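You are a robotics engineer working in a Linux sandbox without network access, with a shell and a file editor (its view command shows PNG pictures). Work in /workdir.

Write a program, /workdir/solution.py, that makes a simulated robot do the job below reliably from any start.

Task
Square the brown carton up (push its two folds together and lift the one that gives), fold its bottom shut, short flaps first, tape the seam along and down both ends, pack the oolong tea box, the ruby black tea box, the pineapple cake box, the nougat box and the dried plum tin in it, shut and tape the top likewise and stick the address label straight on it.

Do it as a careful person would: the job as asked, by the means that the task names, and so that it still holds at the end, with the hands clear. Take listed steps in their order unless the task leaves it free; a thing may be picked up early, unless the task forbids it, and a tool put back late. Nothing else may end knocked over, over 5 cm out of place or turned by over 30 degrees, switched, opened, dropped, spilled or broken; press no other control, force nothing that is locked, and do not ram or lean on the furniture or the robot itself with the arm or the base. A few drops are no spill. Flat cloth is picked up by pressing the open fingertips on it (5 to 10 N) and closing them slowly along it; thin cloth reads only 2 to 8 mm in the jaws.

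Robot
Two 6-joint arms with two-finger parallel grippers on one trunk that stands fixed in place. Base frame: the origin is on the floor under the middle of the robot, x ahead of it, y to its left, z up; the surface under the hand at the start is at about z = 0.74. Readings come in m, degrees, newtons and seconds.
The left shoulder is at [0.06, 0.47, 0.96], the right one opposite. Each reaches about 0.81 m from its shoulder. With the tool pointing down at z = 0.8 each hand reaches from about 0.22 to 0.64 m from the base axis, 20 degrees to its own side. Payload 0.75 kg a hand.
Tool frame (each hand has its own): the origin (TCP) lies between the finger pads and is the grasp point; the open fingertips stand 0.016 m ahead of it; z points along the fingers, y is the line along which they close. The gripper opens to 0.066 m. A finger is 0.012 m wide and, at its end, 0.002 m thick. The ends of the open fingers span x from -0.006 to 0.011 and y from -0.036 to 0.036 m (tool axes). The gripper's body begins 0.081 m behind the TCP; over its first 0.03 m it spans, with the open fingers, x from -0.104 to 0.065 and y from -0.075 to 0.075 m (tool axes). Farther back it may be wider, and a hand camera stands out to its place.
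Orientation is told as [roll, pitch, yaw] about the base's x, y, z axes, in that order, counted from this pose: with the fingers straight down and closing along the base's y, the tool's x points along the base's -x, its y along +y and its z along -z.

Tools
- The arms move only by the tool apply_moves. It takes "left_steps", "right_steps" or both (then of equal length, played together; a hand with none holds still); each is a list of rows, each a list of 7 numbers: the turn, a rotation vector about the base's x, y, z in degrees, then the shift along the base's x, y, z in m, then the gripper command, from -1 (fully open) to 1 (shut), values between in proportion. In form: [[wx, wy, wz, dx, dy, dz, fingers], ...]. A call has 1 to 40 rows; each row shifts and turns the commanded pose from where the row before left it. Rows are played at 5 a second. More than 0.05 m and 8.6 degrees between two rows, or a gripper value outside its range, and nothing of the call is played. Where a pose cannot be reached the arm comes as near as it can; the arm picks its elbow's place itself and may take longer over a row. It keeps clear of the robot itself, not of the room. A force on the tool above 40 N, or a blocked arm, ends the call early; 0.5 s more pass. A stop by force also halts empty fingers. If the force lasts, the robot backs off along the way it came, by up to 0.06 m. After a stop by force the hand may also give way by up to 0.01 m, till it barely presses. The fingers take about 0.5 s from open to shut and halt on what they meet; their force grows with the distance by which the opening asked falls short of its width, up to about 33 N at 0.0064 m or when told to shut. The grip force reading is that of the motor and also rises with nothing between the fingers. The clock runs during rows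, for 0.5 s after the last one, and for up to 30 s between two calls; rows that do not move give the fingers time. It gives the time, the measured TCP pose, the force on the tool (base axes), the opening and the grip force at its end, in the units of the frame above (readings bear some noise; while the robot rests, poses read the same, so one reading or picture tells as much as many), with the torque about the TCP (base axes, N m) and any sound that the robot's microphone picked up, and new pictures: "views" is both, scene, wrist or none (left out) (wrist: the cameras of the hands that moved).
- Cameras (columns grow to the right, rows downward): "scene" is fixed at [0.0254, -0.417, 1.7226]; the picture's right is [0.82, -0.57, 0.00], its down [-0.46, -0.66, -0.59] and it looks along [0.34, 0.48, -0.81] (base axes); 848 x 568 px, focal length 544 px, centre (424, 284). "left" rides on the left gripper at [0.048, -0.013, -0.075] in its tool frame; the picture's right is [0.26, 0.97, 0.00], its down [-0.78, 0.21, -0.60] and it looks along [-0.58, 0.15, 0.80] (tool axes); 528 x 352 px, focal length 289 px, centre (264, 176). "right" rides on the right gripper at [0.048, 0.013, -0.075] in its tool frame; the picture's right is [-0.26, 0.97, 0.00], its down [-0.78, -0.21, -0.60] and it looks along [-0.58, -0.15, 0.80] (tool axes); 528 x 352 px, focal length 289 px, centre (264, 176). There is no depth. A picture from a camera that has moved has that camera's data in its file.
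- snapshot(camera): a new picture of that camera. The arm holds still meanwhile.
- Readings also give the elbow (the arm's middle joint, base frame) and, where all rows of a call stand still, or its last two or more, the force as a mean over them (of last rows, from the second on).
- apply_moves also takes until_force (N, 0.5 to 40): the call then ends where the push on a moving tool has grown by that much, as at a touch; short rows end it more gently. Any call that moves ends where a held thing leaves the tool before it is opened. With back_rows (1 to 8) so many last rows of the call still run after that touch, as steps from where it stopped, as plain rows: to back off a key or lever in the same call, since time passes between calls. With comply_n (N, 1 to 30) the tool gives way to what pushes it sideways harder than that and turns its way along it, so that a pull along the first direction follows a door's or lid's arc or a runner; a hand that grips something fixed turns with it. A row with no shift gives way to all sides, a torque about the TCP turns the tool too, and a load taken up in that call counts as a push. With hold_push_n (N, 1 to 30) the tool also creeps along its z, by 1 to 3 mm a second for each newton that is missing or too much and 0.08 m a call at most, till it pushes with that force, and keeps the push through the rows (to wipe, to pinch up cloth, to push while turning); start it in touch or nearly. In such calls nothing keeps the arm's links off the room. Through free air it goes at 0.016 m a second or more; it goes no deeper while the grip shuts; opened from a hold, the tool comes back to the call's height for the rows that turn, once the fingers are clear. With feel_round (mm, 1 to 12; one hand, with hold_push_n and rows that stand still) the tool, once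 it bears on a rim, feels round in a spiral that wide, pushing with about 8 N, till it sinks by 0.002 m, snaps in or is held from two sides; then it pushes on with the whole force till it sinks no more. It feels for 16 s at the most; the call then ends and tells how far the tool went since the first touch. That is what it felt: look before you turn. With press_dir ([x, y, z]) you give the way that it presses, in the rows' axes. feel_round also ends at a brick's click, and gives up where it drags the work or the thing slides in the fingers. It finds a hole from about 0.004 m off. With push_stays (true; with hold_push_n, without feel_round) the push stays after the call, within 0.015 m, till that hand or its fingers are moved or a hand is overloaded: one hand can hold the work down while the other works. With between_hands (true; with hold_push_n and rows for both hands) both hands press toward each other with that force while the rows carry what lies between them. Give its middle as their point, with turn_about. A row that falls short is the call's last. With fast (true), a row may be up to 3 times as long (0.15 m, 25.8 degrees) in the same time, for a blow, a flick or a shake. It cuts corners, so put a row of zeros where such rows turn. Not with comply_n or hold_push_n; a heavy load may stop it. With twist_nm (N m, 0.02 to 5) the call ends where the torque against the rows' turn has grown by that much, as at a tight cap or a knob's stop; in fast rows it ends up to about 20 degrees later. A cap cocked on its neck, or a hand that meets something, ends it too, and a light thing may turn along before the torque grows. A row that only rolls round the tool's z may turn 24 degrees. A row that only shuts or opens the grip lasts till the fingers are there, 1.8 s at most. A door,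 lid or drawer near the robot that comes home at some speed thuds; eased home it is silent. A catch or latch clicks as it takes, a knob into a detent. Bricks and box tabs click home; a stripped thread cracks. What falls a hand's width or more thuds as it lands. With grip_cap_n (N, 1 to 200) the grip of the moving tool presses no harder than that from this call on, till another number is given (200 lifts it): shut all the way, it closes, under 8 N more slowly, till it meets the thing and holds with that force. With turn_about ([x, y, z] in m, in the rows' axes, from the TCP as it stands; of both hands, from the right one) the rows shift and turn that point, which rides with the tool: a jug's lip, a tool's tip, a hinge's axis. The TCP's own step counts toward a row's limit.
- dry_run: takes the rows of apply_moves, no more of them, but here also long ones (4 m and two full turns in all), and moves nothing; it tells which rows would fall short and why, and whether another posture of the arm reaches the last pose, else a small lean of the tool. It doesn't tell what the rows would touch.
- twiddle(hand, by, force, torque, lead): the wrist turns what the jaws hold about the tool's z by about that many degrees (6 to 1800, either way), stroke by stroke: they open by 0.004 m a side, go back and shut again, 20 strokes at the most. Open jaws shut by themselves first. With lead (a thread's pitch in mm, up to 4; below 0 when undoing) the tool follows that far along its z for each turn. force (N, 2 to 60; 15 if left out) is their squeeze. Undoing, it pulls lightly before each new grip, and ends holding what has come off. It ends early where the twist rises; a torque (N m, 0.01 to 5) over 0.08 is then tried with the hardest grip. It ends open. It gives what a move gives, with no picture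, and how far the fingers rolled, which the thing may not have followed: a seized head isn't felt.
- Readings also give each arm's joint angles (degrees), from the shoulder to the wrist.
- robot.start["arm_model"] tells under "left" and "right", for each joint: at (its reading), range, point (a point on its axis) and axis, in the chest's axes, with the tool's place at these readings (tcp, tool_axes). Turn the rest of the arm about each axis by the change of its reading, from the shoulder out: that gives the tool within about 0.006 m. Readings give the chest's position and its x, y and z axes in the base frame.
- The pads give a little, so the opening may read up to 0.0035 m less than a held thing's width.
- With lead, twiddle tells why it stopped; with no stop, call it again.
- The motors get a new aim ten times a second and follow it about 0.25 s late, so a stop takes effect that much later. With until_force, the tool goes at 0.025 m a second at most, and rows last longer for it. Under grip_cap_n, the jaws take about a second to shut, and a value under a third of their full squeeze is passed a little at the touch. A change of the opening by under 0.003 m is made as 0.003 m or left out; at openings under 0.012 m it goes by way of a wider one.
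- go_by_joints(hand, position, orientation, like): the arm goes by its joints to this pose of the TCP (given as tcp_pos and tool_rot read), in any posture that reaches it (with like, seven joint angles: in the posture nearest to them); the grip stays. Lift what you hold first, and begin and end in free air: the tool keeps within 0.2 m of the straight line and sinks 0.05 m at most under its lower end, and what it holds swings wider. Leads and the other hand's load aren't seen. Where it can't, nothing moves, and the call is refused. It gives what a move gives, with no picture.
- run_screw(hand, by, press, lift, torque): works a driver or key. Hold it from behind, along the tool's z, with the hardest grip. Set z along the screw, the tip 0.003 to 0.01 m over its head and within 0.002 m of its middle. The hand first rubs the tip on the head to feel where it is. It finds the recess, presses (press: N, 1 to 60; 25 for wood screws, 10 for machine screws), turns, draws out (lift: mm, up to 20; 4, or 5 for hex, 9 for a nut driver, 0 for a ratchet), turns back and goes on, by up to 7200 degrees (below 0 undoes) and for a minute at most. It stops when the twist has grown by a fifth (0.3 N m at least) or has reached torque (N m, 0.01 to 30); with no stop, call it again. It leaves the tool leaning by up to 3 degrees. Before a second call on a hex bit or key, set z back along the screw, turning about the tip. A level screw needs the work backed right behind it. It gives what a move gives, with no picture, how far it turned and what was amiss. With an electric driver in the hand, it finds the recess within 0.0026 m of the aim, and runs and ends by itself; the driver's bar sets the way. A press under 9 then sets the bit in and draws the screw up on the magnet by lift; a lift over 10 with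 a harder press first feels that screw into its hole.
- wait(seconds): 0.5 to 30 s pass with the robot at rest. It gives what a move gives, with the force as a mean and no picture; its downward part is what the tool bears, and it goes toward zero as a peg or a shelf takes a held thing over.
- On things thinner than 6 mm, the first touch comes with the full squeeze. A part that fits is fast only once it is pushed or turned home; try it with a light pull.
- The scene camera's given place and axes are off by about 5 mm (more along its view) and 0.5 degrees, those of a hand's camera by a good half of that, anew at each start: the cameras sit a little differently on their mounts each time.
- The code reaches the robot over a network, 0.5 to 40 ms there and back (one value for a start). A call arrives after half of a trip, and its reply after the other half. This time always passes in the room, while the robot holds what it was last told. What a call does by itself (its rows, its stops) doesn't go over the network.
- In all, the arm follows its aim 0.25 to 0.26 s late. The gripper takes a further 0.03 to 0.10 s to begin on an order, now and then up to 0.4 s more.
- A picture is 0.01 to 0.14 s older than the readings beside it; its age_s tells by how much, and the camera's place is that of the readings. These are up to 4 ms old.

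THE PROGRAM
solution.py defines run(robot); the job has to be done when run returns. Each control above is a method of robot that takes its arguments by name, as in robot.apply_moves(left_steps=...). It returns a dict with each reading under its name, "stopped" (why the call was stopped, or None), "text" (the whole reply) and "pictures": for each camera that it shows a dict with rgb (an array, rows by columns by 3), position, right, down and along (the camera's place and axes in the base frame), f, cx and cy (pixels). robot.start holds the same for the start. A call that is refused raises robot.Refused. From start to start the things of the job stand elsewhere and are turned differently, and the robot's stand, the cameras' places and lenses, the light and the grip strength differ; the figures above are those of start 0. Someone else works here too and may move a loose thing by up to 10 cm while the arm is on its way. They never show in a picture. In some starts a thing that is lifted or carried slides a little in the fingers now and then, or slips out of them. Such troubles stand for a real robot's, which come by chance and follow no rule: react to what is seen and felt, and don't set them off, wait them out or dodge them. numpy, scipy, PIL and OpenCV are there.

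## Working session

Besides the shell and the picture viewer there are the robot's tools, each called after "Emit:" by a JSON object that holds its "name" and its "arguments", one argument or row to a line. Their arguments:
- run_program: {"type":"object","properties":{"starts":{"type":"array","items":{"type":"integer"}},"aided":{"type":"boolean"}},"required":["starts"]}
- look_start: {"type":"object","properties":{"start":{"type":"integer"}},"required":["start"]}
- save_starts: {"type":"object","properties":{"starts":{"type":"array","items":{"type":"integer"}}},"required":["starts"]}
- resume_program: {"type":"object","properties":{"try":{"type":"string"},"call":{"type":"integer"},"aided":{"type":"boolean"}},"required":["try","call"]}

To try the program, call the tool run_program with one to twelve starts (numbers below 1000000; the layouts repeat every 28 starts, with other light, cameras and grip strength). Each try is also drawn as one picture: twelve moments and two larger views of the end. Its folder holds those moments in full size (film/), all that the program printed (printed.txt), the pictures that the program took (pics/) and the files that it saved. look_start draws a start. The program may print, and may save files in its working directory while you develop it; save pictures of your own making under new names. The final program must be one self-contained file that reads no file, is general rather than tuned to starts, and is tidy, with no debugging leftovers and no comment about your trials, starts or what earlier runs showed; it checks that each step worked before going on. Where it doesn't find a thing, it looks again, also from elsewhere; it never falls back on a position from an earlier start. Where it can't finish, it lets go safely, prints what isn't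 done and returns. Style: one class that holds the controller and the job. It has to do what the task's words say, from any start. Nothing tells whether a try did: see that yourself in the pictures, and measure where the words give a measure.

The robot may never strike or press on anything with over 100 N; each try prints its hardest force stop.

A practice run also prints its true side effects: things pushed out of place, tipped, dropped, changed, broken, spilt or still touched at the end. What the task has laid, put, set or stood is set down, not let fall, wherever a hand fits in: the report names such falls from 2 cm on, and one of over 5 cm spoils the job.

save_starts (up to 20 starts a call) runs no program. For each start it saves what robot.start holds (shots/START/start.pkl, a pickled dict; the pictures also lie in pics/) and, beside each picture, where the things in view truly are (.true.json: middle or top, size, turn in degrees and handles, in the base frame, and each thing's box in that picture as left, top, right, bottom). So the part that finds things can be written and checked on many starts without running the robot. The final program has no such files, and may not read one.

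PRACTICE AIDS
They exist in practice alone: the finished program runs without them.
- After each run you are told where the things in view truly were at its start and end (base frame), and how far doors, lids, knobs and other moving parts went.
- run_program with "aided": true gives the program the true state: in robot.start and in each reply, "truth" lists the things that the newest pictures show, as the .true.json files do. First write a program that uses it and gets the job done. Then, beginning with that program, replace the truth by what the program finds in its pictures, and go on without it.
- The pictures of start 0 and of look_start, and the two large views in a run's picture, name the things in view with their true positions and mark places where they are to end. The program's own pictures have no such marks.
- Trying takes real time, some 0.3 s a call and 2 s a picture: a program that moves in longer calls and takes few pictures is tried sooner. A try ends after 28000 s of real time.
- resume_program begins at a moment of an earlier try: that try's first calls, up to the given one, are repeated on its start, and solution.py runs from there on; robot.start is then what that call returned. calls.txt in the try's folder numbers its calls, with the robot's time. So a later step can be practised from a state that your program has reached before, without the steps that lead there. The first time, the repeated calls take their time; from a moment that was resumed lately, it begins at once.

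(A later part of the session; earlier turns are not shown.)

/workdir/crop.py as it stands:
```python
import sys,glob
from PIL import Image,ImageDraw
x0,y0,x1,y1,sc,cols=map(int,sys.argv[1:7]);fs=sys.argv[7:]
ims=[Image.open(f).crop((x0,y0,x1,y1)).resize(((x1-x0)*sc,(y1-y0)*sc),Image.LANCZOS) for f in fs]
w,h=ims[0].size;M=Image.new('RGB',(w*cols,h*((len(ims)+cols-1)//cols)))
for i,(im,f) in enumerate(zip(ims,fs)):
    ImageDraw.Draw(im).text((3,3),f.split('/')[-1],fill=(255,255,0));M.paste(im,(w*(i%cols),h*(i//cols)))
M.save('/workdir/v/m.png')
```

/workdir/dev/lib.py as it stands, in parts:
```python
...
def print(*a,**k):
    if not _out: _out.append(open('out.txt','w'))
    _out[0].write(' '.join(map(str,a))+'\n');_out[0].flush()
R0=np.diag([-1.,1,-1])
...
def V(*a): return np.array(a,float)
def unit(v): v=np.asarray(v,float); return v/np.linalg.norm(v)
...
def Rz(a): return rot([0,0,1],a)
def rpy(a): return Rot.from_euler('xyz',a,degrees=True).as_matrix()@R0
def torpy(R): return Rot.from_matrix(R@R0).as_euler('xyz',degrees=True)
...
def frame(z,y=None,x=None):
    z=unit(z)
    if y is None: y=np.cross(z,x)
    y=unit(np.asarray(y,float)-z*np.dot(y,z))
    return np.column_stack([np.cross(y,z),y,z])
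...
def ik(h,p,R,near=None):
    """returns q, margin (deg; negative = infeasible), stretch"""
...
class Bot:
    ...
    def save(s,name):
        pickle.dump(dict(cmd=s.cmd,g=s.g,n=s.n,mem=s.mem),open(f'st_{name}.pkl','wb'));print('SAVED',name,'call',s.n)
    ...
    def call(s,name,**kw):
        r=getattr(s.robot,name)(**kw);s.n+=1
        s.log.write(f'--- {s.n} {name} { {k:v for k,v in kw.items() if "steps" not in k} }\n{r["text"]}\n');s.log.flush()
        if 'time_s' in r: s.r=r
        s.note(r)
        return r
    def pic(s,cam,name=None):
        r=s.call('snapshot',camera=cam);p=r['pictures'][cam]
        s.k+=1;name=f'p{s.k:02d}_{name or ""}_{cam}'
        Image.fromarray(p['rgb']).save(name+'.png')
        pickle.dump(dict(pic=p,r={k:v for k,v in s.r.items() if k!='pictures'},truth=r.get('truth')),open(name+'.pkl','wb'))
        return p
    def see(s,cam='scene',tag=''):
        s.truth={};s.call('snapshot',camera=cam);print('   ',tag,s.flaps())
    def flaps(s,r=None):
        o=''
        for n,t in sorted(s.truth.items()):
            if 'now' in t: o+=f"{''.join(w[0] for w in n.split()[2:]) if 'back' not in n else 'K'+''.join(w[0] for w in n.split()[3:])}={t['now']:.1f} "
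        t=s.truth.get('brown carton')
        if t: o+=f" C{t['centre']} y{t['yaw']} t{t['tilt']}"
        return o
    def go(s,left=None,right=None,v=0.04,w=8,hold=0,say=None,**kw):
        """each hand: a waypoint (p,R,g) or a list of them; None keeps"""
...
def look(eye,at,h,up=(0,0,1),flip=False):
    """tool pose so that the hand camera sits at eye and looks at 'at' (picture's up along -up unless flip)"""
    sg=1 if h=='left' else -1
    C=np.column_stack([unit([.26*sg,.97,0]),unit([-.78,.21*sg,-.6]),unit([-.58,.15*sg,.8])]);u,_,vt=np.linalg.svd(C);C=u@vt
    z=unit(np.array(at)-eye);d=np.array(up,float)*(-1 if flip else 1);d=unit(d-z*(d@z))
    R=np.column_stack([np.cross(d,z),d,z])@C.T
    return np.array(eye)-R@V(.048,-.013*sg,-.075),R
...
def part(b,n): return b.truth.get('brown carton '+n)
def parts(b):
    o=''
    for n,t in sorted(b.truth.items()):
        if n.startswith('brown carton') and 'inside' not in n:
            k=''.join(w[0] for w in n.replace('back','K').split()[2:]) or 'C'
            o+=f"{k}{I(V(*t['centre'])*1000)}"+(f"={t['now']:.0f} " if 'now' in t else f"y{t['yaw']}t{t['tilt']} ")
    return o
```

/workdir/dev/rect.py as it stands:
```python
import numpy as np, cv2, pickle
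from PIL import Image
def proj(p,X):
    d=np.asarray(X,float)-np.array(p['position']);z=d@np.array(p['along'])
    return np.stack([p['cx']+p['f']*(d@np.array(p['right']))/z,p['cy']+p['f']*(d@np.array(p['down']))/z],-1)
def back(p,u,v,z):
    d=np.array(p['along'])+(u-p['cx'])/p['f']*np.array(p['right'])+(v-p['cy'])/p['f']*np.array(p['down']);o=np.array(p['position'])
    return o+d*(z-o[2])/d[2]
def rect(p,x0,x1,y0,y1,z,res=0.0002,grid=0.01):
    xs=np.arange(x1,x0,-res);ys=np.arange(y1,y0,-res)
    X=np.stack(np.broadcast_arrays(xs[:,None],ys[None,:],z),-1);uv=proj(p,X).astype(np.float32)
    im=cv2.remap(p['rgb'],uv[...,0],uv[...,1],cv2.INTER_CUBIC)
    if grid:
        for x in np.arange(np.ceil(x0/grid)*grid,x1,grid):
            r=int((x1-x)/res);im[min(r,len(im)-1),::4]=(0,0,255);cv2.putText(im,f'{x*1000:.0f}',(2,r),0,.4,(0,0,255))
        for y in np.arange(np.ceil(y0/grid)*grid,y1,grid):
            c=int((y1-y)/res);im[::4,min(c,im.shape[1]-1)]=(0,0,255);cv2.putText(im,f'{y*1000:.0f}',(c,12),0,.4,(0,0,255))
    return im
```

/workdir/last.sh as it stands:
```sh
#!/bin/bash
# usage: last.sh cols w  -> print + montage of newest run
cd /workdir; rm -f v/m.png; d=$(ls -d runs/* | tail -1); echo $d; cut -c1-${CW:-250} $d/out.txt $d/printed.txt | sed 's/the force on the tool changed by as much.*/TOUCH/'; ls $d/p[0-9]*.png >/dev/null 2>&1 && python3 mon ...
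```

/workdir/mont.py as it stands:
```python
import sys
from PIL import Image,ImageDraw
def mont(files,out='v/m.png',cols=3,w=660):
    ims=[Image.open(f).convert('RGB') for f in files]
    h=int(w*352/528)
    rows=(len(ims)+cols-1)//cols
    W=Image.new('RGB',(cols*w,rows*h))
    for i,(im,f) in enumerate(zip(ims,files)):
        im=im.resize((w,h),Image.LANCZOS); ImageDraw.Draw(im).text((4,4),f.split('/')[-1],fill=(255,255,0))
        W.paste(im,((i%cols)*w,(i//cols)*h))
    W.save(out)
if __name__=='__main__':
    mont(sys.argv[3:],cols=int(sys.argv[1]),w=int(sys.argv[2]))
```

Emit:
{"name": "resume_program", "arguments": {
  "try": "023_start0",
  "call": 85,
  "aided": true
}}

```text
start 0: the program ran to its end; ended at 135 s after 11 calls; force stops 0; side effects: none; picture: runs/024_start0/film.png
truly, at the start (base frame, m): brown carton middle [0.47, 0.155, 0.742], turned -90.0 degrees; oolong tea box middle [0.555, 0.452, 0.766], turned -92.0 degrees; brown carton inside top [0.425, 0.155, 0.818], turned -90.0 degrees; ruby black tea box middle [0.551, 0.358, 0.766], turned -92.0 degrees; pineapple cake box middle [0.442, 0.456, 0.764], turned -92.0 degrees; nougat box middle [0.438, 0.362, 0.764], turned -92.0 degrees; dried plum tin middle [0.343, 0.413, 0.766], turned -92.0 degrees; address label middle [0.419, -0.387, 0.815], turned -91.0 degrees; label feeder middle [0.445, -0.388, 0.777], turned -91.0 degrees; white parts board middle [0.455, 0.409, 0.743], turned -92.0 degrees; brown carton left bottom flap middle [0.385, 0.19, 0.748], turned to 0.0 degrees (shut 90.0, open 0.0); brown carton front bottom flap middle [0.381, 0.155, 0.742], turned to 0.0 degrees (shut 90.0, open 0.0); brown carton left wall middle [0.47, 0.19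, 0.748], turned to 2.0 degrees (shut 90.0, open 0.0); red tape gun middle [0.492, -0.218, 0.769], turned 3.0 degrees; brown carton left top flap middle [0.555, 0.19, 0.748], turned to 0.0 degrees (shut 90.0, open 0.0); brown carton front top flap middle [0.559, 0.155, 0.742], turned to 0.0 degrees (shut 90.0, open 0.0)
truly, at the end (base frame, m): brown carton middle [0.338, 0.024, 0.866], turned -74.0 degrees; oolong tea box middle [0.555, 0.452, 0.766], turned -92.0 degrees; brown carton inside top [0.412, 0.045, 0.911], turned -74.0 degrees; ruby black tea box middle [0.551, 0.358, 0.766], turned -92.0 degrees; pineapple cake box middle [0.442, 0.456, 0.764], turned -92.0 degrees; nougat box middle [0.438, 0.362, 0.764], turned -92.0 degrees; dried plum tin middle [0.343, 0.413, 0.766], turned -92.0 degrees; address label middle [0.419, -0.387, 0.815], turned -91.0 degrees; brown carton left bottom flap middle [0.379, 0.161, 0.951], turned to -9.5 degrees (shut 90.0, open 0.0); brown carton left wall middle [0.381, 0.155, 0.866], turned to 91.5 degrees (shut 90.0, open 0.0); brown carton back bottom flap middle [0.485, 0.07, 0.955], turned to 0.4 degrees (shut 90.0, open 0.0); brown carton right bottom flap middle [0.444, -0.065, 0.951], turned to -7.9 degrees (shut 90.0, open 0.0); brown carton front bottom flap middle [0.339, 0.024, 0.955], turned to 1.2 degrees (shut 90.0, open 0.0); brown carton left top flap middle [0.381, 0.155, 0.782], turned to -1.1 degrees (shut 90.0, open 0.0); brown carton back wall middle [0.485, 0.07, 0.866], turned to 88.5 degrees (shut 90.0, open 0.0); label feeder middle [0.445, -0.388, 0.777], turned -91.0 degrees
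truly, parts that move: brown carton left bottom flap turns from 90 (shut) to 0 (open) degrees: 0 at the start, -21.1 to 0 on the way, -9.5 at the end; brown carton front bottom flap turns from 90 (shut) to 0 (open) degrees: 0 at the start, -1.4 to 3.1 on the way, 1.2 at the end; brown carton left wall turns from 90 (shut) to 0 (open) degrees: 2 at the start, 2 to 135 on the way, 91.5 at the end; brown carton left top flap turns from 90 (shut) to 0 (open) degrees: 0 at the start, -1.1 to 0 on the way, -1.1 at the end; brown carton front top flap turns from 90 (shut) to 0 (open) degrees: 0 at the start, 0 to 0 on the way, 0 at the end; brown carton back bottom flap turns from 90 (shut) to 0 (open) degrees: -1 at the start, -3.4 to 1.9 on the way, 0.4 at the end; brown carton back wall turns from 90 (shut) to 0 (open) degrees: 138.1 at the start, 45 to 139.2 on the way, 88.5 at the end; brown carton right bottom flap turns from 90 (shut) to 0 (open) degrees: -0 at the start, -20.7 to -0 on the way, -7.9 at the end
```

```bash
cd /workdir; CW=300 ./last.sh 1 700
```

```text
runs/024_start0
[86] 110s to 146 l:(459,170,956) e(2,-2,-5) r(-1,1,1) F(9,-5,4) w2 r:(362,-87,970) e(-7,5,8) r(1,0,2) F(-4,2,3) w2  
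     Kbf=0.6 Ktf=-2.2 Kw=46.2 fbf=2.5 lbf=-21.0 lw=133.8 rbf=-16.5 rw=133.8  C[0.358, -0.008, 0.866] y-86.0 t90
[89] 121s to 100 l:(488,127,956) e(-1,4,-6) r(0,1,0) F(-6,4,1) w2 r:(338,-48,970) e(0,-4,8) r(0,0,1) F(-3,-5,1) w2  
     Kbf=0.4 Ktf=-1.3 Kw=80.2 fbf=1.2 lbf=-12.8 lw=99.8 rbf=-9.7 rw=99.8  C[0.338, 0.031, 0.866] y-89.0 t90
    free Kbf=0.4 Ktf=1.3 Kw=88.5 fbf=1.2 lbf=-9.5 lw=91.5 rbf=-7.9 rw=91.5  C[0.338, 0.024, 0.866] y-74.0 t90
Kbf=0.4 Ktf=1.3 Kw=88.5 fbf=1.2 lbf=-9.5 ltf=-1.1 lw=91.5 rbf=-7.9 rw=91.5  C[0.338, 0.024, 0.866] y-74.0 t90
C(338,24,866)y-74.0t90 Kbf(485,70,955)=0 Ktf(484,70,778)=1 Kw(485,70,866)=88 fbf(339,24,955)=1 lbf(379,161,951)=-10 ltf(381,155,782)=-1 lw(381,155,866)=92 rbf(444,-65,951)=-8 rw(442,-60,866)=92 
SAVED free call 96
```

```bash
cd /workdir; cat >> dev/lib.py <<'E'
def boxpose(b):
    """centre xy and frame (n towards back wall, e towards left wall) of the standing tube, from whatever walls truth lists"""
    t=b.truth['brown carton'];a=np.radians(t['yaw']+90);n=V(np.cos(a),np.sin(a),0);e=np.cross(Z,n)
    f=V(*t['centre']);k=part(b,'back wall')
    c=(f+V(*k['centre']))/2 if k else f+.0768*n
    l,r=part(b,'left wall'),part(b,'right wall')
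    if l and r: e=unit((V(*l['centre'])-V(*r['centre']))*V(1,1,0));n=np.cross(e,Z)
    c[2]=0
    return c,n,e
def tip(p,R): return np.array(p)-.016*R[:,2],R
E
cat > solution.py <<'E'
import sys; sys.path.insert(0,'/workdir/dev')
from lib import *
def run(robot):
    b=Bot(robot,'/workdir/runs/024_start0/st_free.pkl');b.see()
    c,n,e=boxpose(b);print(c,n,e)
    RL=frame(-Z*np.cos(.44)-e*np.sin(.44),x=e);RR=frame(-Z*np.cos(.44)+e*np.sin(.44),x=-e)
    def both(*pts,**kw):
        b.go(left=[tip(c+e*(.11-d)+Z*z,RL)+(1,) for d,z in pts],right=[tip(c-e*(.11-d)+Z*z,RR)+(1,) for d,z in pts],**kw)
    both((-.045,1.03),(-.035,.965),say='pre')
    both((.035,.965),(.045,.94),(.04,.915),v=.01,say='90');b.see()
    for z in (.90,.89,.88):
        both((.033,z),v=.005,hold=1,say=f'z{z}');b.see()
        if z==.89:b.pic('scene');b.pic('left')
    both((.03,.99),v=.02);b.see(tag='free')
    b.go(left=([.40,.30,1.05],R0,1),right=([.38,-.30,1.05],R0,1))
    b.pic('scene');print(b.flaps());print(parts(b));b.save('short')
E
```

```text
(no output)
```

Emit:
{"name": "resume_program", "arguments": {
  "try": "024_start0",
  "call": 96,
  "aided": true
}}

```text
start 0: the program ran to its end; ended at 151 s after 16 calls; force stops 0; side effects: none; picture: runs/025_start0/film.png
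truly, at the start (base frame, m): brown carton middle [0.47, 0.155, 0.742], turned -90.0 degrees; oolong tea box middle [0.555, 0.452, 0.766], turned -92.0 degrees; brown carton inside top [0.425, 0.155, 0.818], turned -90.0 degrees; ruby black tea box middle [0.551, 0.358, 0.766], turned -92.0 degrees; pineapple cake box middle [0.442, 0.456, 0.764], turned -92.0 degrees; nougat box middle [0.438, 0.362, 0.764], turned -92.0 degrees; dried plum tin middle [0.343, 0.413, 0.766], turned -92.0 degrees; address label middle [0.419, -0.387, 0.815], turned -91.0 degrees; label feeder middle [0.445, -0.388, 0.777], turned -91.0 degrees; white parts board middle [0.455, 0.409, 0.743], turned -92.0 degrees; brown carton left bottom flap middle [0.385, 0.19, 0.748], turned to 0.0 degrees (shut 90.0, open 0.0); brown carton front bottom flap middle [0.381, 0.155, 0.742], turned to 0.0 degrees (shut 90.0, open 0.0); brown carton left wall middle [0.47, 0.19, 0.748], turned to 2.0 degrees (shut 90.0, open 0.0); red tape gun middle [0.492, -0.218, 0.769], turned 3.0 degrees; brown carton left top flap middle [0.555, 0.19, 0.748], turned to 0.0 degrees (shut 90.0, open 0.0); brown carton front top flap middle [0.559, 0.155, 0.742], turned to 0.0 degrees (shut 90.0, open 0.0)
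truly, at the end (base frame, m): brown carton middle [0.338, 0.021, 0.866], turned -74.0 degrees; oolong tea box middle [0.555, 0.452, 0.766], turned -92.0 degrees; brown carton inside top [0.411, 0.042, 0.911], turned -74.0 degrees; ruby black tea box middle [0.551, 0.358, 0.766], turned -92.0 degrees; pineapple cake box middle [0.442, 0.456, 0.764], turned -92.0 degrees; nougat box middle [0.438, 0.362, 0.764], turned -92.0 degrees; dried plum tin middle [0.343, 0.413, 0.766], turned -92.0 degrees; address label middle [0.419, -0.387, 0.815], turned -91.0 degrees; brown carton left bottom flap middle [0.39, 0.119, 0.933], turned to 59.1 degrees (shut 90.0, open 0.0); brown carton left wall middle [0.381, 0.15, 0.866], turned to 90.9 degrees (shut 90.0, open 0.0); brown carton back bottom flap middle [0.484, 0.065, 0.955], turned to 1.0 degrees (shut 90.0, open 0.0); brown carton right bottom flap middle [0.432, -0.034, 0.934], turned to 56.6 degrees (shut 90.0, open 0.0); brown carton front bottom flap middle [0.338, 0.021, 0.955], turned to 1.5 degrees (shut 90.0, open 0.0); label feeder middle [0.445, -0.388, 0.777], turned -91.0 degrees; brown carton left top flap middle [0.381, 0.151, 0.782], turned to -1.1 degrees (shut 90.0, open 0.0); brown carton right wall middle [0.442, -0.065, 0.866], turned to 90.9 degrees (shut 90.0, open 0.0)
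truly, parts that move: brown carton left bottom flap turns from 90 (shut) to 0 (open) degrees: 0 at the start, -21.1 to 105.3 on the way, 59.1 at the end; brown carton front bottom flap turns from 90 (shut) to 0 (open) degrees: 0 at the start, 0 to 2.5 on the way, 1.5 at the end; brown carton left wall turns from 90 (shut) to 0 (open) degrees: 2 at the start, 2 to 134.5 on the way, 90.9 at the end; brown carton left top flap turns from 90 (shut) to 0 (open) degrees: 0 at the start, -1.1 to 0 on the way, -1.1 at the end; brown carton front top flap turns from 90 (shut) to 0 (open) degrees: 0 at the start, 0 to 0 on the way, 0 at the end; brown carton back bottom flap turns from 90 (shut) to 0 (open) degrees: 0.3 at the start, 0.3 to 1.2 on the way, 1 at the end; brown carton right bottom flap turns from 90 (shut) to 0 (open) degrees: -7.4 at the start, -16.6 to 104.8 on the way, 56.6 at the end; brown carton back wall turns from 90 (shut) to 0 (open) degrees: 93.4 at the start, 45.5 to 93.4 on the way, 89.1 at the end
```

```bash
cd /workdir; CW=300 ./last.sh 3 640
```

```text
runs/025_start0
     Kbf=0.4 Kw=88.5 fbf=1.2 lbf=-9.5 ltf=-1.1 lw=91.5 rbf=-7.9  C[0.338, 0.024, 0.866] y-74.0 t90
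[0.4115 0.047  0.    ] [0.9613 0.2756 0.    ] [-0.2756  0.9613  0.    ]
[98] 139s pre l:(369,196,986) e(-1,4,6) r(0,0,0) F(2,0,2) w0 r:(454,-102,988) e(1,-3,9) r(1,1,0) F(1,0,2) w0  
[99] 142s 90 l:(393,120,941) e(2,-1,11) r(-1,-1,0) F(2,-2,8) w0 r:(432,-27,940) e(-1,0,11) r(1,1,0) F(4,5,8) w0  
     Kbf=0.4 Kw=89.0 fbf=1.2 lbf=74.8 ltf=-1.1 lw=91.0 rbf=73.0 rtf=-0.3 rw=91.0  C[0.338, 0.021, 0.866] y-74.0 t90
[101] 144s z0.9 l:(390,122,924) e(1,-5,9) r(-1,-1,0) F(3,-5,8) w0 r:(430,-28,927) e(-4,5,13) r(2,1,0) F(1,5,7) w0  
     Kbf=0.4 Kw=89.0 fbf=1.2 lbf=104.0 ltf=-1.1 lw=91.0 rbf=93.6 rtf=-0.3 rw=91.0  C[0.337, 0.02, 0.866] y-74.0 t90
[103] 145s z0.89 l:(391,123,923) e(3,-5,19) r(-2,-1,0) F(0,4,24) w0 r:(432,-29,921) e(-3,4,17) r(2,0,0) F(1,3,9) w0  
     Kbf=0.6 Kw=89.0 fbf=1.3 lbf=105.3 ltf=-1.1 lw=91.0 rbf=103.9 rtf=-0.3 rw=91.0  C[0.339, 0.021, 0.866] y-74.0 t90
[107] 146s z0.88 l:(393,122,924) e(5,-5,29) r(-3,-1,1) F(-2,8,34) w0 r:(434,-29,920) e(-1,5,26) r(3,0,0) F(5,6,17) w0  
     Kbf=1.2 Kw=89.0 fbf=1.1 lbf=103.9 ltf=-1.1 lw=91.0 rbf=104.8 rtf=-0.3 rw=91.0  C[0.34, 0.021, 0.866] y-74.0 t90
    free Kbf=1.0 Kw=89.1 fbf=1.5 lbf=59.1 ltf=-1.1 lw=90.9 rbf=56.6 rw=90.9  C[0.338, 0.021, 0.866] y-74.0 t90
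Kbf=1.0 Kw=89.1 fbf=1.5 lbf=59.1 ltf=-1.1 lw=90.9 rbf=56.6 rw=90.9  C[0.338, 0.021, 0.866] y-74.0 t90
C(338,21,866)y-74.0t90 Kbf(484,65,955)=1 Kw(485,65,866)=89 fbf(338,21,955)=2 lbf(390,119,933)=59 ltf(381,151,782)=-1 lw(381,150,866)=91 rbf(432,-34,934)=57 rw(442,-65,866)=91 
SAVED short call 112
```

View /workdir/v/m.png

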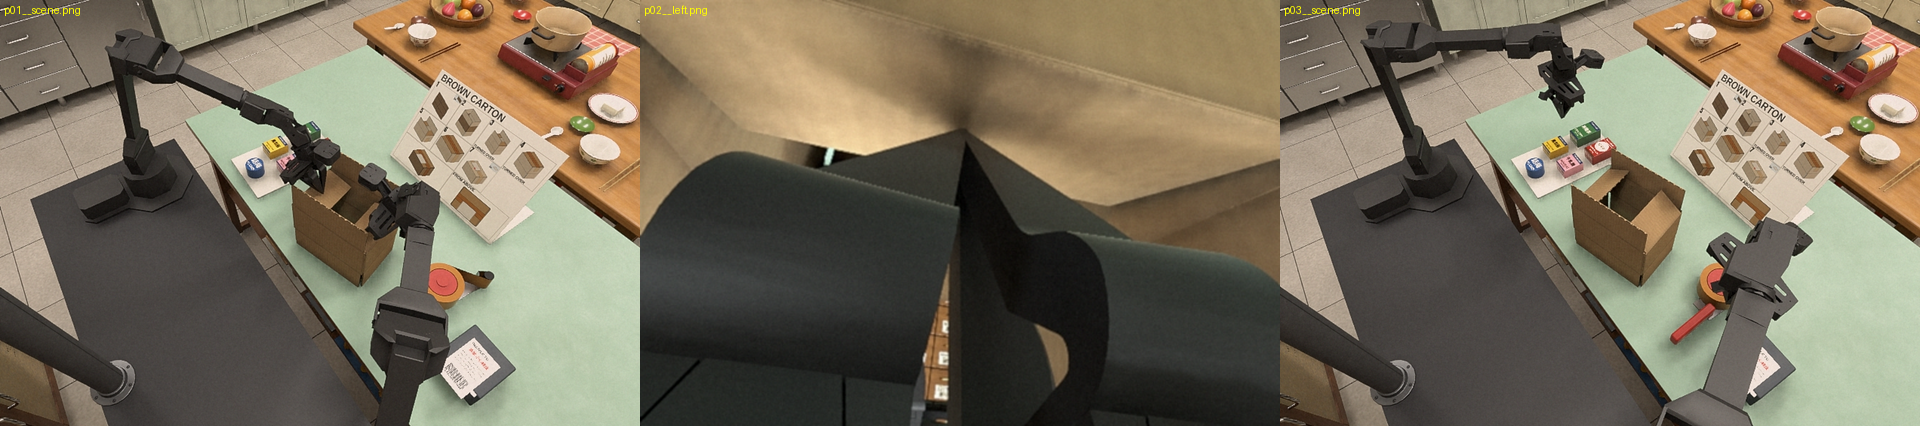

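```bash
cd /workdir; cat > solution.py <<'E'
import sys; sys.path.insert(0,'/workdir/dev')
from lib import *
def run(robot):
    b=Bot(robot,'/workdir/runs/025_start0/st_short.pkl');b.see()
    c,n,e=boxpose(b);print(c,n,e)
    RL=frame(-Z*np.cos(.5)-e*np.sin(.5),x=e);RR=frame(-Z*np.cos(.5)+e*np.sin(.5),x=-e)
    def both(*pts,**kw):
        b.go(left=[tip(c+e*.06+n*(.075-d)+Z*z,RL)+(1,) for d,z in pts],right=[tip(c-e*.06-n*(.075-d)+Z*z,RR)+(1,) for d,z in pts],**kw)
    both((-.04,1.03),(-.035,.97),say='pre')
    for a in (10,20,35,50,70,90,100):
        t=np.radians(a)
        both((.055*np.sin(t)-.004*np.cos(t),.916+.055*np.cos(t)+.004*np.sin(t)),v=.008,hold=1,say=f'{a}');b.see()
        if a in(35,100): b.pic('scene')
    b.save('long')
    both((.05,1.0),v=.02);b.see(tag='free')
    b.go(left=([.40,.30,1.05],R0,1),right=([.38,-.30,1.05],R0,1))
    b.pic('scene');print(b.flaps());print(parts(b));b.save('longfree')
E
```

```text
(no output)
```

Emit:
{"name": "resume_program", "arguments": {
  "try": "025_start0",
  "call": 112,
  "aided": true
}}

```text
start 0: the program ran to its end; ended at 171 s after 22 calls; force stops 2, the hardest at 44 N; side effects: none; picture: runs/026_start0/film.png
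truly, at the start (base frame, m): brown carton middle [0.47, 0.155, 0.742], turned -90.0 degrees; oolong tea box middle [0.555, 0.452, 0.766], turned -92.0 degrees; brown carton inside top [0.425, 0.155, 0.818], turned -90.0 degrees; ruby black tea box middle [0.551, 0.358, 0.766], turned -92.0 degrees; pineapple cake box middle [0.442, 0.456, 0.764], turned -92.0 degrees; nougat box middle [0.438, 0.362, 0.764], turned -92.0 degrees; dried plum tin middle [0.343, 0.413, 0.766], turned -92.0 degrees; address label middle [0.419, -0.387, 0.815], turned -91.0 degrees; label feeder middle [0.445, -0.388, 0.777], turned -91.0 degrees; white parts board middle [0.455, 0.409, 0.743], turned -92.0 degrees; brown carton left bottom flap middle [0.385, 0.19, 0.748], turned to 0.0 degrees (shut 90.0, open 0.0); brown carton front bottom flap middle [0.381, 0.155, 0.742], turned to 0.0 degrees (shut 90.0, open 0.0); brown carton left wall middle [0.47, 0.19, 0.748], turned to 2.0 degrees (shut 90.0, open 0.0); red tape gun middle [0.492, -0.218, 0.769], turned 3.0 degrees; brown carton left top flap middle [0.555, 0.19, 0.748], turned to 0.0 degrees (shut 90.0, open 0.0); brown carton front top flap middle [0.559, 0.155, 0.742], turned to 0.0 degrees (shut 90.0, open 0.0)
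truly, at the end (base frame, m): brown carton middle [0.376, -0.024, 0.866], turned -18.0 degrees; oolong tea box middle [0.555, 0.452, 0.766], turned -92.0 degrees; brown carton inside top [0.4, 0.049, 0.911], turned -18.0 degrees; ruby black tea box middle [0.551, 0.358, 0.766], turned -92.0 degrees; pineapple cake box middle [0.442, 0.456, 0.764], turned -92.0 degrees; nougat box middle [0.438, 0.362, 0.764], turned -92.0 degrees; dried plum tin middle [0.343, 0.413, 0.766], turned -92.0 degrees; address label middle [0.419, -0.387, 0.815], turned -91.0 degrees; brown carton back bottom flap middle [0.427, 0.12, 0.955], turned to 1.4 degrees (shut 90.0, open 0.0); brown carton back wall middle [0.427, 0.121, 0.866], turned to 91.5 degrees (shut 90.0, open 0.0); brown carton left bottom flap middle [0.326, 0.072, 0.933], turned to 58.8 degrees (shut 90.0, open 0.0); brown carton front bottom flap middle [0.376, -0.023, 0.955], turned to 1.2 degrees (shut 90.0, open 0.0); brown carton left wall middle [0.295, 0.083, 0.866], turned to 88.5 degrees (shut 90.0, open 0.0); label feeder middle [0.445, -0.388, 0.777], turned -91.0 degrees; brown carton right bottom flap middle [0.478, 0.024, 0.934], turned to 56.3 degrees (shut 90.0, open 0.0); brown carton back top flap middle [0.427, 0.121, 0.778], turned to 0.7 degrees (shut 90.0, open 0.0)
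truly, parts that move: brown carton left bottom flap turns from 90 (shut) to 0 (open) degrees: 0 at the start, -9.5 to 105.3 on the way, 58.8 at the end; brown carton front bottom flap turns from 90 (shut) to 0 (open) degrees: 0 at the start, 0 to 5.1 on the way, 1.2 at the end; brown carton left wall turns from 90 (shut) to 0 (open) degrees: 2 at the start, 2 to 91.5 on the way, 88.5 at the end; brown carton left top flap turns from 90 (shut) to 0 (open) degrees: 0 at the start, -1.1 to 0 on the way, -1.1 at the end; brown carton front top flap turns from 90 (shut) to 0 (open) degrees: 0 at the start, -0.7 to 0 on the way, -0.7 at the end; brown carton back bottom flap turns from 90 (shut) to 0 (open) degrees: 0.4 at the start, 0.4 to 4.8 on the way, 1.4 at the end; brown carton right bottom flap turns from 90 (shut) to 0 (open) degrees: -7.9 at the start, -7.9 to 104.8 on the way, 56.3 at the end; brown carton back wall turns from 90 (shut) to 0 (open) degrees: 88.5 at the start, 88.5 to 92 on the way, 91.5 at the end
```

```bash
cd /workdir; CW=300 ./last.sh 3 640;python3 crop.py 300 130 560 360 2 3 $(ls -d runs/*|tail -1)/p[0-9]*.png
```

```text
runs/026_start0
     Kbf=1.0 fbf=1.5 lbf=59.1 ltf=-1.1 lw=90.9 rbf=56.6 rw=90.9  C[0.338, 0.021, 0.866] y-74.0 t90
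[0.4118 0.0422 0.    ] [ 0.962   0.2729 -0.    ] [-0.2729  0.962   0.    ]
[114] 155s pre l:(501,141,986) e(2,3,2) r(0,0,0) F(2,0,2) w0 r:(325,-56,996) e(0,-3,12) r(0,1,0) F(1,0,2) w0  
[115] 157s 10 l:(465,131,968) e(5,4,-17) r(1,2,0) F(7,-2,1) w0 r:(361,-45,992) e(-2,-3,7) r(0,1,0) F(-6,-6,-1) w0  
     Kbf=1.8 Ktf=0.0 Kw=92.0 fbf=1.8 lbf=59.1 lw=88.0 rbf=56.6 rw=88.0  C[0.336, 0.011, 0.866] y-61.0 t90
[117] 158s 20 l:(462,133,969) e(10,10,-14) r(1,1,1) F(10,2,3) w0 r:(368,-43,992) e(-4,-4,9) r(0,1,0) F(-9,-10,2) w0  
     Kbf=4.6 Ktf=0.3 Kw=90.2 fbf=4.9 lbf=59.2 lw=89.8 rbf=56.7 rw=89.8  C[0.339, 0.011, 0.866] y-60.0 t90
[119] 159s 35 l:(457,141,969) e(19,21,-8) r(1,0,2) F(13,10,5) w0 r:(381,-42,992) e(-4,-7,14) r(0,1,0) F(-14,-17,7) w0  
     Kbf=4.7 Ktf=1.4 Kw=90.2 fbf=5.0 lbf=59.2 lw=89.8 rbf=56.7 rw=89.8  C[0.347, 0.008, 0.866] y-54.0 t90
[122] 161s 50 l:(455,145,969) e(28,28,1) r(1,-1,3) F(17,16,9) w0 r:(392,-41,991) e(-4,-9,23) r(1,1,1) F(-16,-24,13) w0  
     Kbf=4.8 Ktf=4.2 Kw=90.2 fbf=5.1 lbf=59.3 lw=89.8 rbf=56.7 rw=89.8  C[0.355, 0.005, 0.866] y-49.0 t90
[124] 162s 70 l:(459,151,969) e(42,37,16) r(-1,-3,6) F(20,18,18) w0 r:(399,-37,991) e(-8,-7,38) r(2,0,1) F(-19,-26,21) w0  
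     Kbf=4.8 Ktf=8.1 Kw=90.2 fbf=5.1 lbf=59.3 lw=89.8 rbf=56.8 rw=89.8  C[0.36, 0.009, 0.866] y-48.0 t90
[126] 163s 90 l:(466,157,967) e(0,0,0) r(0,0,0) F(1,2,1) w0 r:(404,-32,990) e(0,0,0) r(0,0,0) F(1,0,3) w0  stopped in row 4 (left hand): the force on the tool passed its limit at 40 N (the readings are from after the stop); the commanded pose is now the measured one
     Kbf=3.0 Ktf=-0.0 Kw=91.2 fbf=3.1 lbf=59.2 lw=88.8 rbf=56.7 rw=88.8  C[0.367, 0.014, 0.866] y-46.0 t90
[128] 166s 100 l:(468,158,967) e(0,0,0) r(0,0,0) F(2,0,2) w0 r:(408,-30,988) e(0,0,0) r(0,0,0) F(-4,-4,-1) w0  stopped in row 12 (right hand): the force on the tool passed its limit at 44 N (the readings are from after the stop); the commanded pose is now the measured one
     Kbf=3.6 Ktf=1.4 Kw=90.8 fbf=3.8 lbf=59.1 lw=89.2 rbf=56.7 rw=89.2  C[0.372, 0.013, 0.866] y-44.0 t90
SAVED long call 130
    free Kbf=4.7 Ktf=0.7 Kw=90.2 fbf=5.0 lbf=59.1 lw=89.8 rbf=56.6 rw=89.8  C[0.378, -0.024, 0.884] y-23.0 t90
Kbf=1.4 Ktf=0.7 Kw=91.5 fbf=1.2 lbf=58.8 lw=88.5 rbf=56.3 rw=89.8  C[0.376, -0.024, 0.866] y-18.0 t90
C(376,-24,866)y-18.0t90 Kbf(427,120,955)=1 Ktf(427,121,778)=1 Kw(427,121,866)=92 fbf(376,-23,955)=1 lbf(326,72,933)=59 lw(295,83,866)=88 rbf(478,24,934)=56 rw(511,2,885)=90 
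SAVED longfree call 134
```

View /workdir/v/m.png

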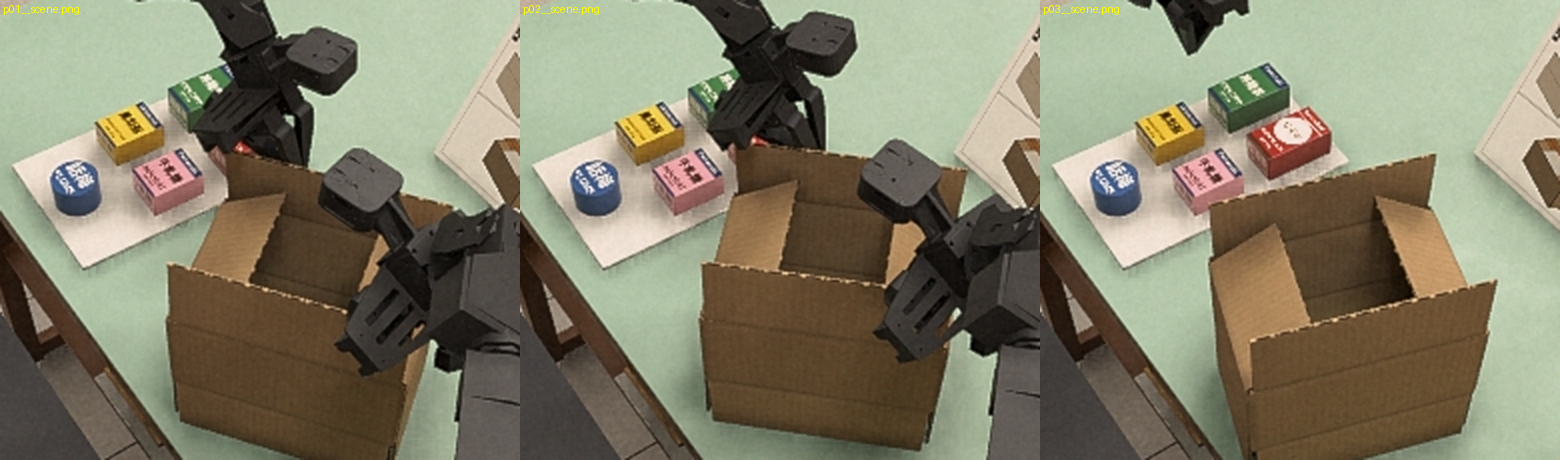

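```bash
cd /workdir; cat > solution.py <<'E'
import sys; sys.path.insert(0,'/workdir/dev')
from lib import *
def run(robot):
    b=Bot(robot)
    T=V(.40,-.12,.93)
    p,R=look(T+V(0,.33,.09),T+V(0,0,.07),'left',(0,0,1))
    print(p,torpy(R),ik('left',p,R))
    b.go(left=(p,R,-1),right=(T,R0,1),hold=2);b.pic('left')
    b.go(right=(T,Rz(90)@R0,1),hold=2);b.pic('left')
    b.go(right=(T,Rz(90)@R0,-1),hold=3);b.pic('left')
    b.go(right=(T+V(0,0,.07),frame([0,1,0],y=[-1,0,0]),-1),hold=3);b.pic('left')
E
```

```text
(no output)
```

Emit:
{"name": "run_program", "arguments": {
  "starts": [0]
}}

```text
start 0: the program ran to its end; ended at 14 s after 8 calls; force stops 0; side effects: none; picture: runs/027_start0/film.png
truly, at the start (base frame, m): brown carton middle [0.47, 0.155, 0.742], turned -90.0 degrees; oolong tea box middle [0.555, 0.452, 0.766], turned -92.0 degrees; brown carton inside top [0.425, 0.155, 0.818], turned -90.0 degrees; ruby black tea box middle [0.551, 0.358, 0.766], turned -92.0 degrees; pineapple cake box middle [0.442, 0.456, 0.764], turned -92.0 degrees; nougat box middle [0.438, 0.362, 0.764], turned -92.0 degrees; dried plum tin middle [0.343, 0.413, 0.766], turned -92.0 degrees; address label middle [0.419, -0.387, 0.815], turned -91.0 degrees; label feeder middle [0.445, -0.388, 0.777], turned -91.0 degrees; white parts board middle [0.455, 0.409, 0.743], turned -92.0 degrees; brown carton left bottom flap middle [0.385, 0.19, 0.748], turned to 0.0 degrees (shut 90.0, open 0.0); brown carton front bottom flap middle [0.381, 0.155, 0.742], turned to 0.0 degrees (shut 90.0, open 0.0); brown carton left wall middle [0.47, 0.19, 0.748], turned to 2.0 degrees (shut 90.0, open 0.0); red tape gun middle [0.492, -0.218, 0.769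], turned 3.0 degrees; brown carton left top flap middle [0.555, 0.19, 0.748], turned to 0.0 degrees (shut 90.0, open 0.0); brown carton front top flap middle [0.559, 0.155, 0.742], turned to 0.0 degrees (shut 90.0, open 0.0)
truly, at the end (base frame, m): oolong tea box middle [0.555, 0.452, 0.766], turned -92.0 degrees; brown carton inside top [0.425, 0.155, 0.818], turned -90.0 degrees; ruby black tea box middle [0.551, 0.358, 0.766], turned -92.0 degrees; pineapple cake box middle [0.442, 0.456, 0.764], turned -92.0 degrees; nougat box middle [0.438, 0.362, 0.764], turned -92.0 degrees; dried plum tin middle [0.343, 0.413, 0.766], turned -92.0 degrees; address label middle [0.419, -0.387, 0.815], turned -91.0 degrees; brown carton left bottom flap middle [0.385, 0.19, 0.748], turned to 0.0 degrees (shut 90.0, open 0.0); brown carton front bottom flap middle [0.381, 0.155, 0.742], turned to 0.0 degrees (shut 90.0, open 0.0); red tape gun middle [0.492, -0.218, 0.769], turned 3.0 degrees; brown carton left wall middle [0.47, 0.19, 0.748], turned to 2.0 degrees (shut 90.0, open 0.0); brown carton back bottom flap middle [0.381, 0.005, 0.751], turned to 0.0 degrees (shut 90.0, open 0.0); brown carton back wall middle [0.47, 0.005, 0.751], turned to 178.0 degrees (shut 90.0, open 0.0); brown carton left top flap middle [0.555, 0.19, 0.748], turned to 0.0 degrees (shut 90.0, open 0.0); brown carton front top flap middle [0.559, 0.155, 0.742], turned to 0.0 degrees (shut 90.0, open 0.0); brown carton back top flap middle [0.559, 0.005, 0.751], turned to 0.0 degrees (shut 90.0, open 0.0)
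truly, parts that move: brown carton left bottom flap turns from 90 (shut) to 0 (open) degrees: 0 at the start, 0 to 0 on the way, 0 at the end; brown carton front bottom flap turns from 90 (shut) to 0 (open) degrees: 0 at the start, 0 to 0 on the way, 0 at the end; brown carton left wall turns from 90 (shut) to 0 (open) degrees: 2 at the start, 2 to 2 on the way, 2 at the end; brown carton left top flap turns from 90 (shut) to 0 (open) degrees: 0 at the start, 0 to 0 on the way, 0 at the end; brown carton front top flap turns from 90 (shut) to 0 (open) degrees: 0 at the start, 0 to 0 on the way, 0 at the end; brown carton back bottom flap turns from 90 (shut) to 0 (open) degrees: 0 at the start, 0 to 0 on the way, 0 at the end; brown carton back wall turns from 90 (shut) to 0 (open) degrees: 178 at the start, 178 to 178 on the way, 178 at the end; brown carton back top flap turns from 90 (shut) to 0 (open) degrees: 0 at the start, 0 to 0 on the way, 0 at the end
```

```bash
cd /workdir; ./last.sh 2 900; cat > dev/grip_view.py <<'E'
import sys,glob;sys.path.insert(0,'/workdir/dev')
from rect import *
from lib import rpy,V
d=sorted(glob.glob('/workdir/runs/*'))[-1]
ims=[]
for f,(a,b_) in (('p01',(0,2)),('p02',(1,2)),('p03',(1,2))):
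    D=pickle.load(open(f'{d}/{f}__left.pkl','rb'));p=D['pic'];R=rpy(D['r']['right_tool_rot']);o=V(*D['r']['right_tcp_pos'])
    res=.0004;A=np.arange(-.13,.13,res);B=np.arange(-.22,.04,res)
    X=o+A[None,:,None]*R[:,a]+B[:,None,None]*R[:,b_];uv=proj(p,X).astype(np.float32)
    im=cv2.remap(p['rgb'],uv[...,0],uv[...,1],cv2.INTER_CUBIC);im=(255*(im/255)**.6).astype(np.uint8)
    for x in np.arange(-.12,.13,.02): c=int((x+.13)/res);im[::4,c]=(255,0,0);cv2.putText(im,f'{x*1000:.0f}',(c,12),0,.4,(255,0,0))
    for x in np.arange(-.2,.04,.02): c=min(int((x+.22)/res),len(im)-1);im[c,::4]=(255,0,0);cv2.putText(im,f'{x*1000:.0f}',(2,c),0,.4,(255,0,0))
    ims.append(im)
Image.fromarray(np.hstack(ims)).save('/workdir/v/a.png')
E
python3 dev/grip_view.py
```

```text
runs/027_start0
[0.4004 0.1206 1.0096] [  17.0903  -47.5421 -112.4443] (array([-30.0639,  10.1903, 100.5286, -54.6958,  53.9721, 102.6633]), np.float64(59.80974629376397), np.float64(0.4313969082486158))
```

View /workdir/v/a.png

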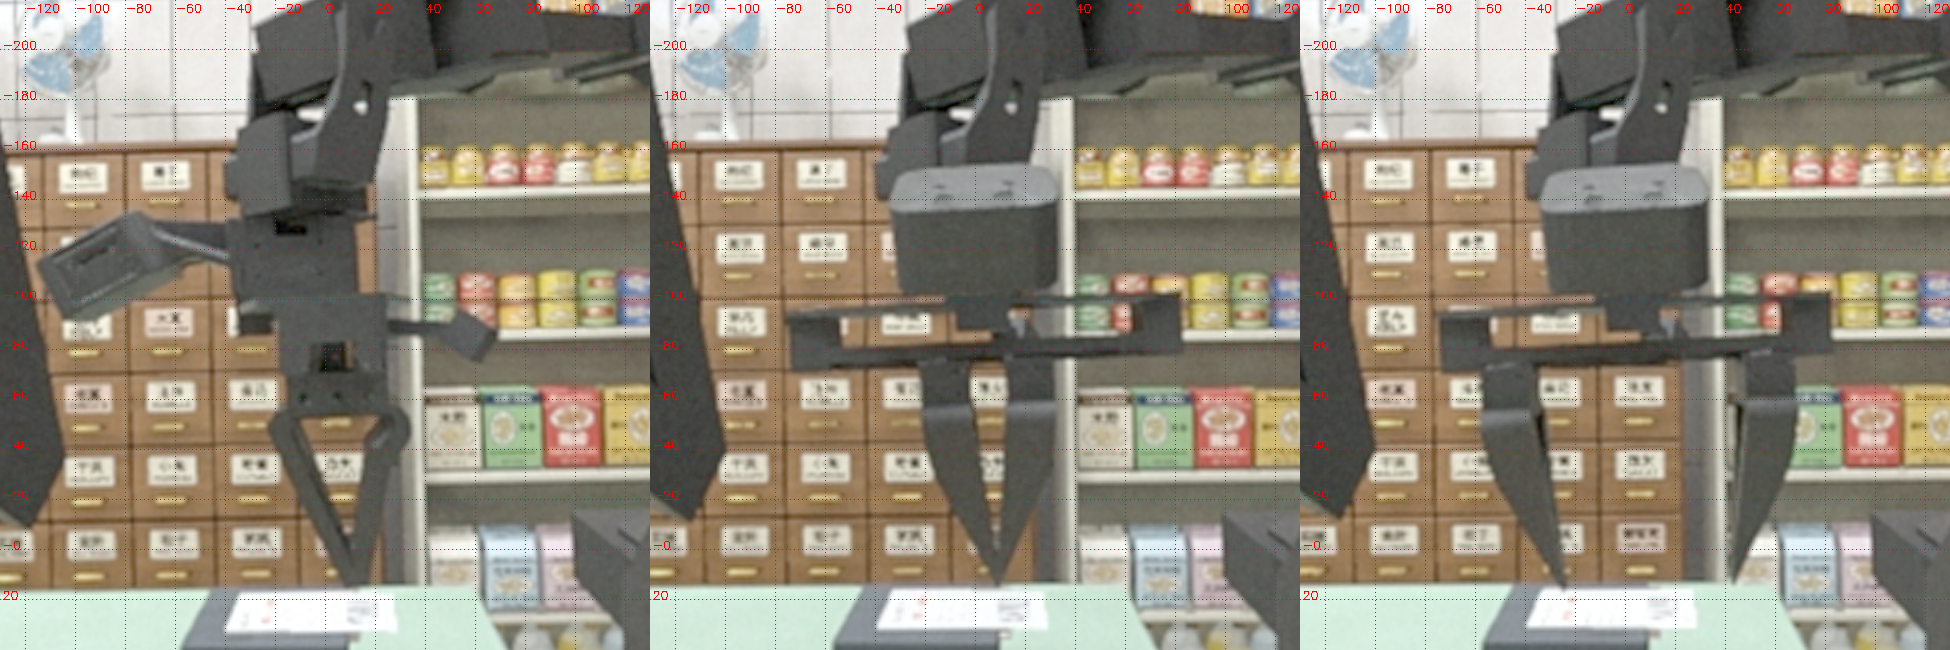

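```bash
cd /workdir; cat > solution.py <<'E'
import sys; sys.path.insert(0,'/workdir/dev')
from lib import *
def run(robot):
    b=Bot(robot,'/workdir/runs/024_start0/st_free.pkl');b.see()
    c,n,e=boxpose(b);print(c,n,e)
    a=np.radians(20)
    RL=frame(-Z*np.cos(a)-e*np.sin(a),x=-n);RR=frame(-Z*np.cos(a)+e*np.sin(a),x=-n)
    def both(*pts,**kw):
        b.go(left=[tip(c+n*.015+e*(.11-d)+Z*z,RL)+(1,) for d,z in pts],right=[tip(c+n*.015-e*(.11-d)+Z*z,RR)+(1,) for d,z in pts],**kw)
    both((-.045,1.03),(-.035,.965),say='pre')
    both((.03,.965),(.04,.94),(.04,.90),v=.01,say='90');b.see()
    for z in (.885,.872,.86):
        both((.034,z),v=.005,hold=1,say=f'z{z}');b.see()
        if z==.872:b.pic('scene')
    both((.03,.94),v=.02);b.see(tag='free')
    both((.034,.865),v=.01,say='again');b.call('wait',seconds=10);b.see()
    both((.03,.94),v=.02);b.see(tag='free')
    both((.03,1.02),v=.02)
    b.go(left=([.40,.30,1.05],R0,1),right=([.38,-.30,1.05],R0,1));b.call('wait',seconds=10)
    b.pic('scene');print(b.flaps());print(parts(b));b.save('short')
E
```

```text
(no output)
```

Emit:
{"name": "resume_program", "arguments": {
  "try": "024_start0",
  "call": 96,
  "aided": true
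}}

```text
start 0: the program ran to its end; ended at 175 s after 22 calls; force stops 0; side effects: none; picture: runs/028_start0/film.png
truly, at the start (base frame, m): brown carton middle [0.47, 0.155, 0.742], turned -90.0 degrees; oolong tea box middle [0.555, 0.452, 0.766], turned -92.0 degrees; brown carton inside top [0.425, 0.155, 0.818], turned -90.0 degrees; ruby black tea box middle [0.551, 0.358, 0.766], turned -92.0 degrees; pineapple cake box middle [0.442, 0.456, 0.764], turned -92.0 degrees; nougat box middle [0.438, 0.362, 0.764], turned -92.0 degrees; dried plum tin middle [0.343, 0.413, 0.766], turned -92.0 degrees; address label middle [0.419, -0.387, 0.815], turned -91.0 degrees; label feeder middle [0.445, -0.388, 0.777], turned -91.0 degrees; white parts board middle [0.455, 0.409, 0.743], turned -92.0 degrees; brown carton left bottom flap middle [0.385, 0.19, 0.748], turned to 0.0 degrees (shut 90.0, open 0.0); brown carton front bottom flap middle [0.381, 0.155, 0.742], turned to 0.0 degrees (shut 90.0, open 0.0); brown carton left wall middle [0.47, 0.19, 0.748], turned to 2.0 degrees (shut 90.0, open 0.0); red tape gun middle [0.492, -0.218, 0.769], turned 3.0 degrees; brown carton left top flap middle [0.555, 0.19, 0.748], turned to 0.0 degrees (shut 90.0, open 0.0); brown carton front top flap middle [0.559, 0.155, 0.742], turned to 0.0 degrees (shut 90.0, open 0.0)
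truly, at the end (base frame, m): brown carton middle [0.331, 0.032, 0.866], turned -74.0 degrees; oolong tea box middle [0.555, 0.452, 0.766], turned -92.0 degrees; brown carton inside top [0.405, 0.053, 0.911], turned -74.0 degrees; ruby black tea box middle [0.551, 0.358, 0.766], turned -92.0 degrees; pineapple cake box middle [0.442, 0.456, 0.764], turned -92.0 degrees; nougat box middle [0.438, 0.362, 0.764], turned -92.0 degrees; dried plum tin middle [0.343, 0.413, 0.766], turned -92.0 degrees; address label middle [0.419, -0.387, 0.815], turned -91.0 degrees; brown carton left bottom flap middle [0.384, 0.123, 0.919], turned to 80.8 degrees (shut 90.0, open 0.0); brown carton left wall middle [0.375, 0.159, 0.866], turned to 88.8 degrees (shut 90.0, open 0.0); brown carton back bottom flap middle [0.479, 0.071, 0.955], turned to 0.4 degrees (shut 90.0, open 0.0); brown carton front bottom flap middle [0.332, 0.032, 0.955], turned to 1.2 degrees (shut 90.0, open 0.0); label feeder middle [0.445, -0.388, 0.777], turned -91.0 degrees; brown carton left top flap middle [0.375, 0.16, 0.782], turned to -1.1 degrees (shut 90.0, open 0.0); brown carton back wall middle [0.48, 0.071, 0.866], turned to 91.2 degrees (shut 90.0, open 0.0); brown carton right wall middle [0.436, -0.056, 0.866], turned to 88.8 degrees (shut 90.0, open 0.0)
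truly, parts that move: brown carton left bottom flap turns from 90 (shut) to 0 (open) degrees: 0 at the start, -9.5 to 135.1 on the way, 80.8 at the end; brown carton front bottom flap turns from 90 (shut) to 0 (open) degrees: 0 at the start, 0 to 1.2 on the way, 1.2 at the end; brown carton left wall turns from 90 (shut) to 0 (open) degrees: 2 at the start, 2 to 91.5 on the way, 88.8 at the end; brown carton left top flap turns from 90 (shut) to 0 (open) degrees: 0 at the start, -1.1 to 0 on the way, -1.1 at the end; brown carton front top flap turns from 90 (shut) to 0 (open) degrees: 0 at the start, 0 to 0 on the way, 0 at the end; brown carton back bottom flap turns from 90 (shut) to 0 (open) degrees: 0.4 at the start, 0.4 to 0.4 on the way, 0.4 at the end; brown carton right bottom flap turns from 90 (shut) to 0 (open) degrees: -7.9 at the start, -7.9 to 134.9 on the way, 81.1 at the end; brown carton back wall turns from 90 (shut) to 0 (open) degrees: 88.5 at the start, 88.5 to 91.2 on the way, 91.2 at the end
```

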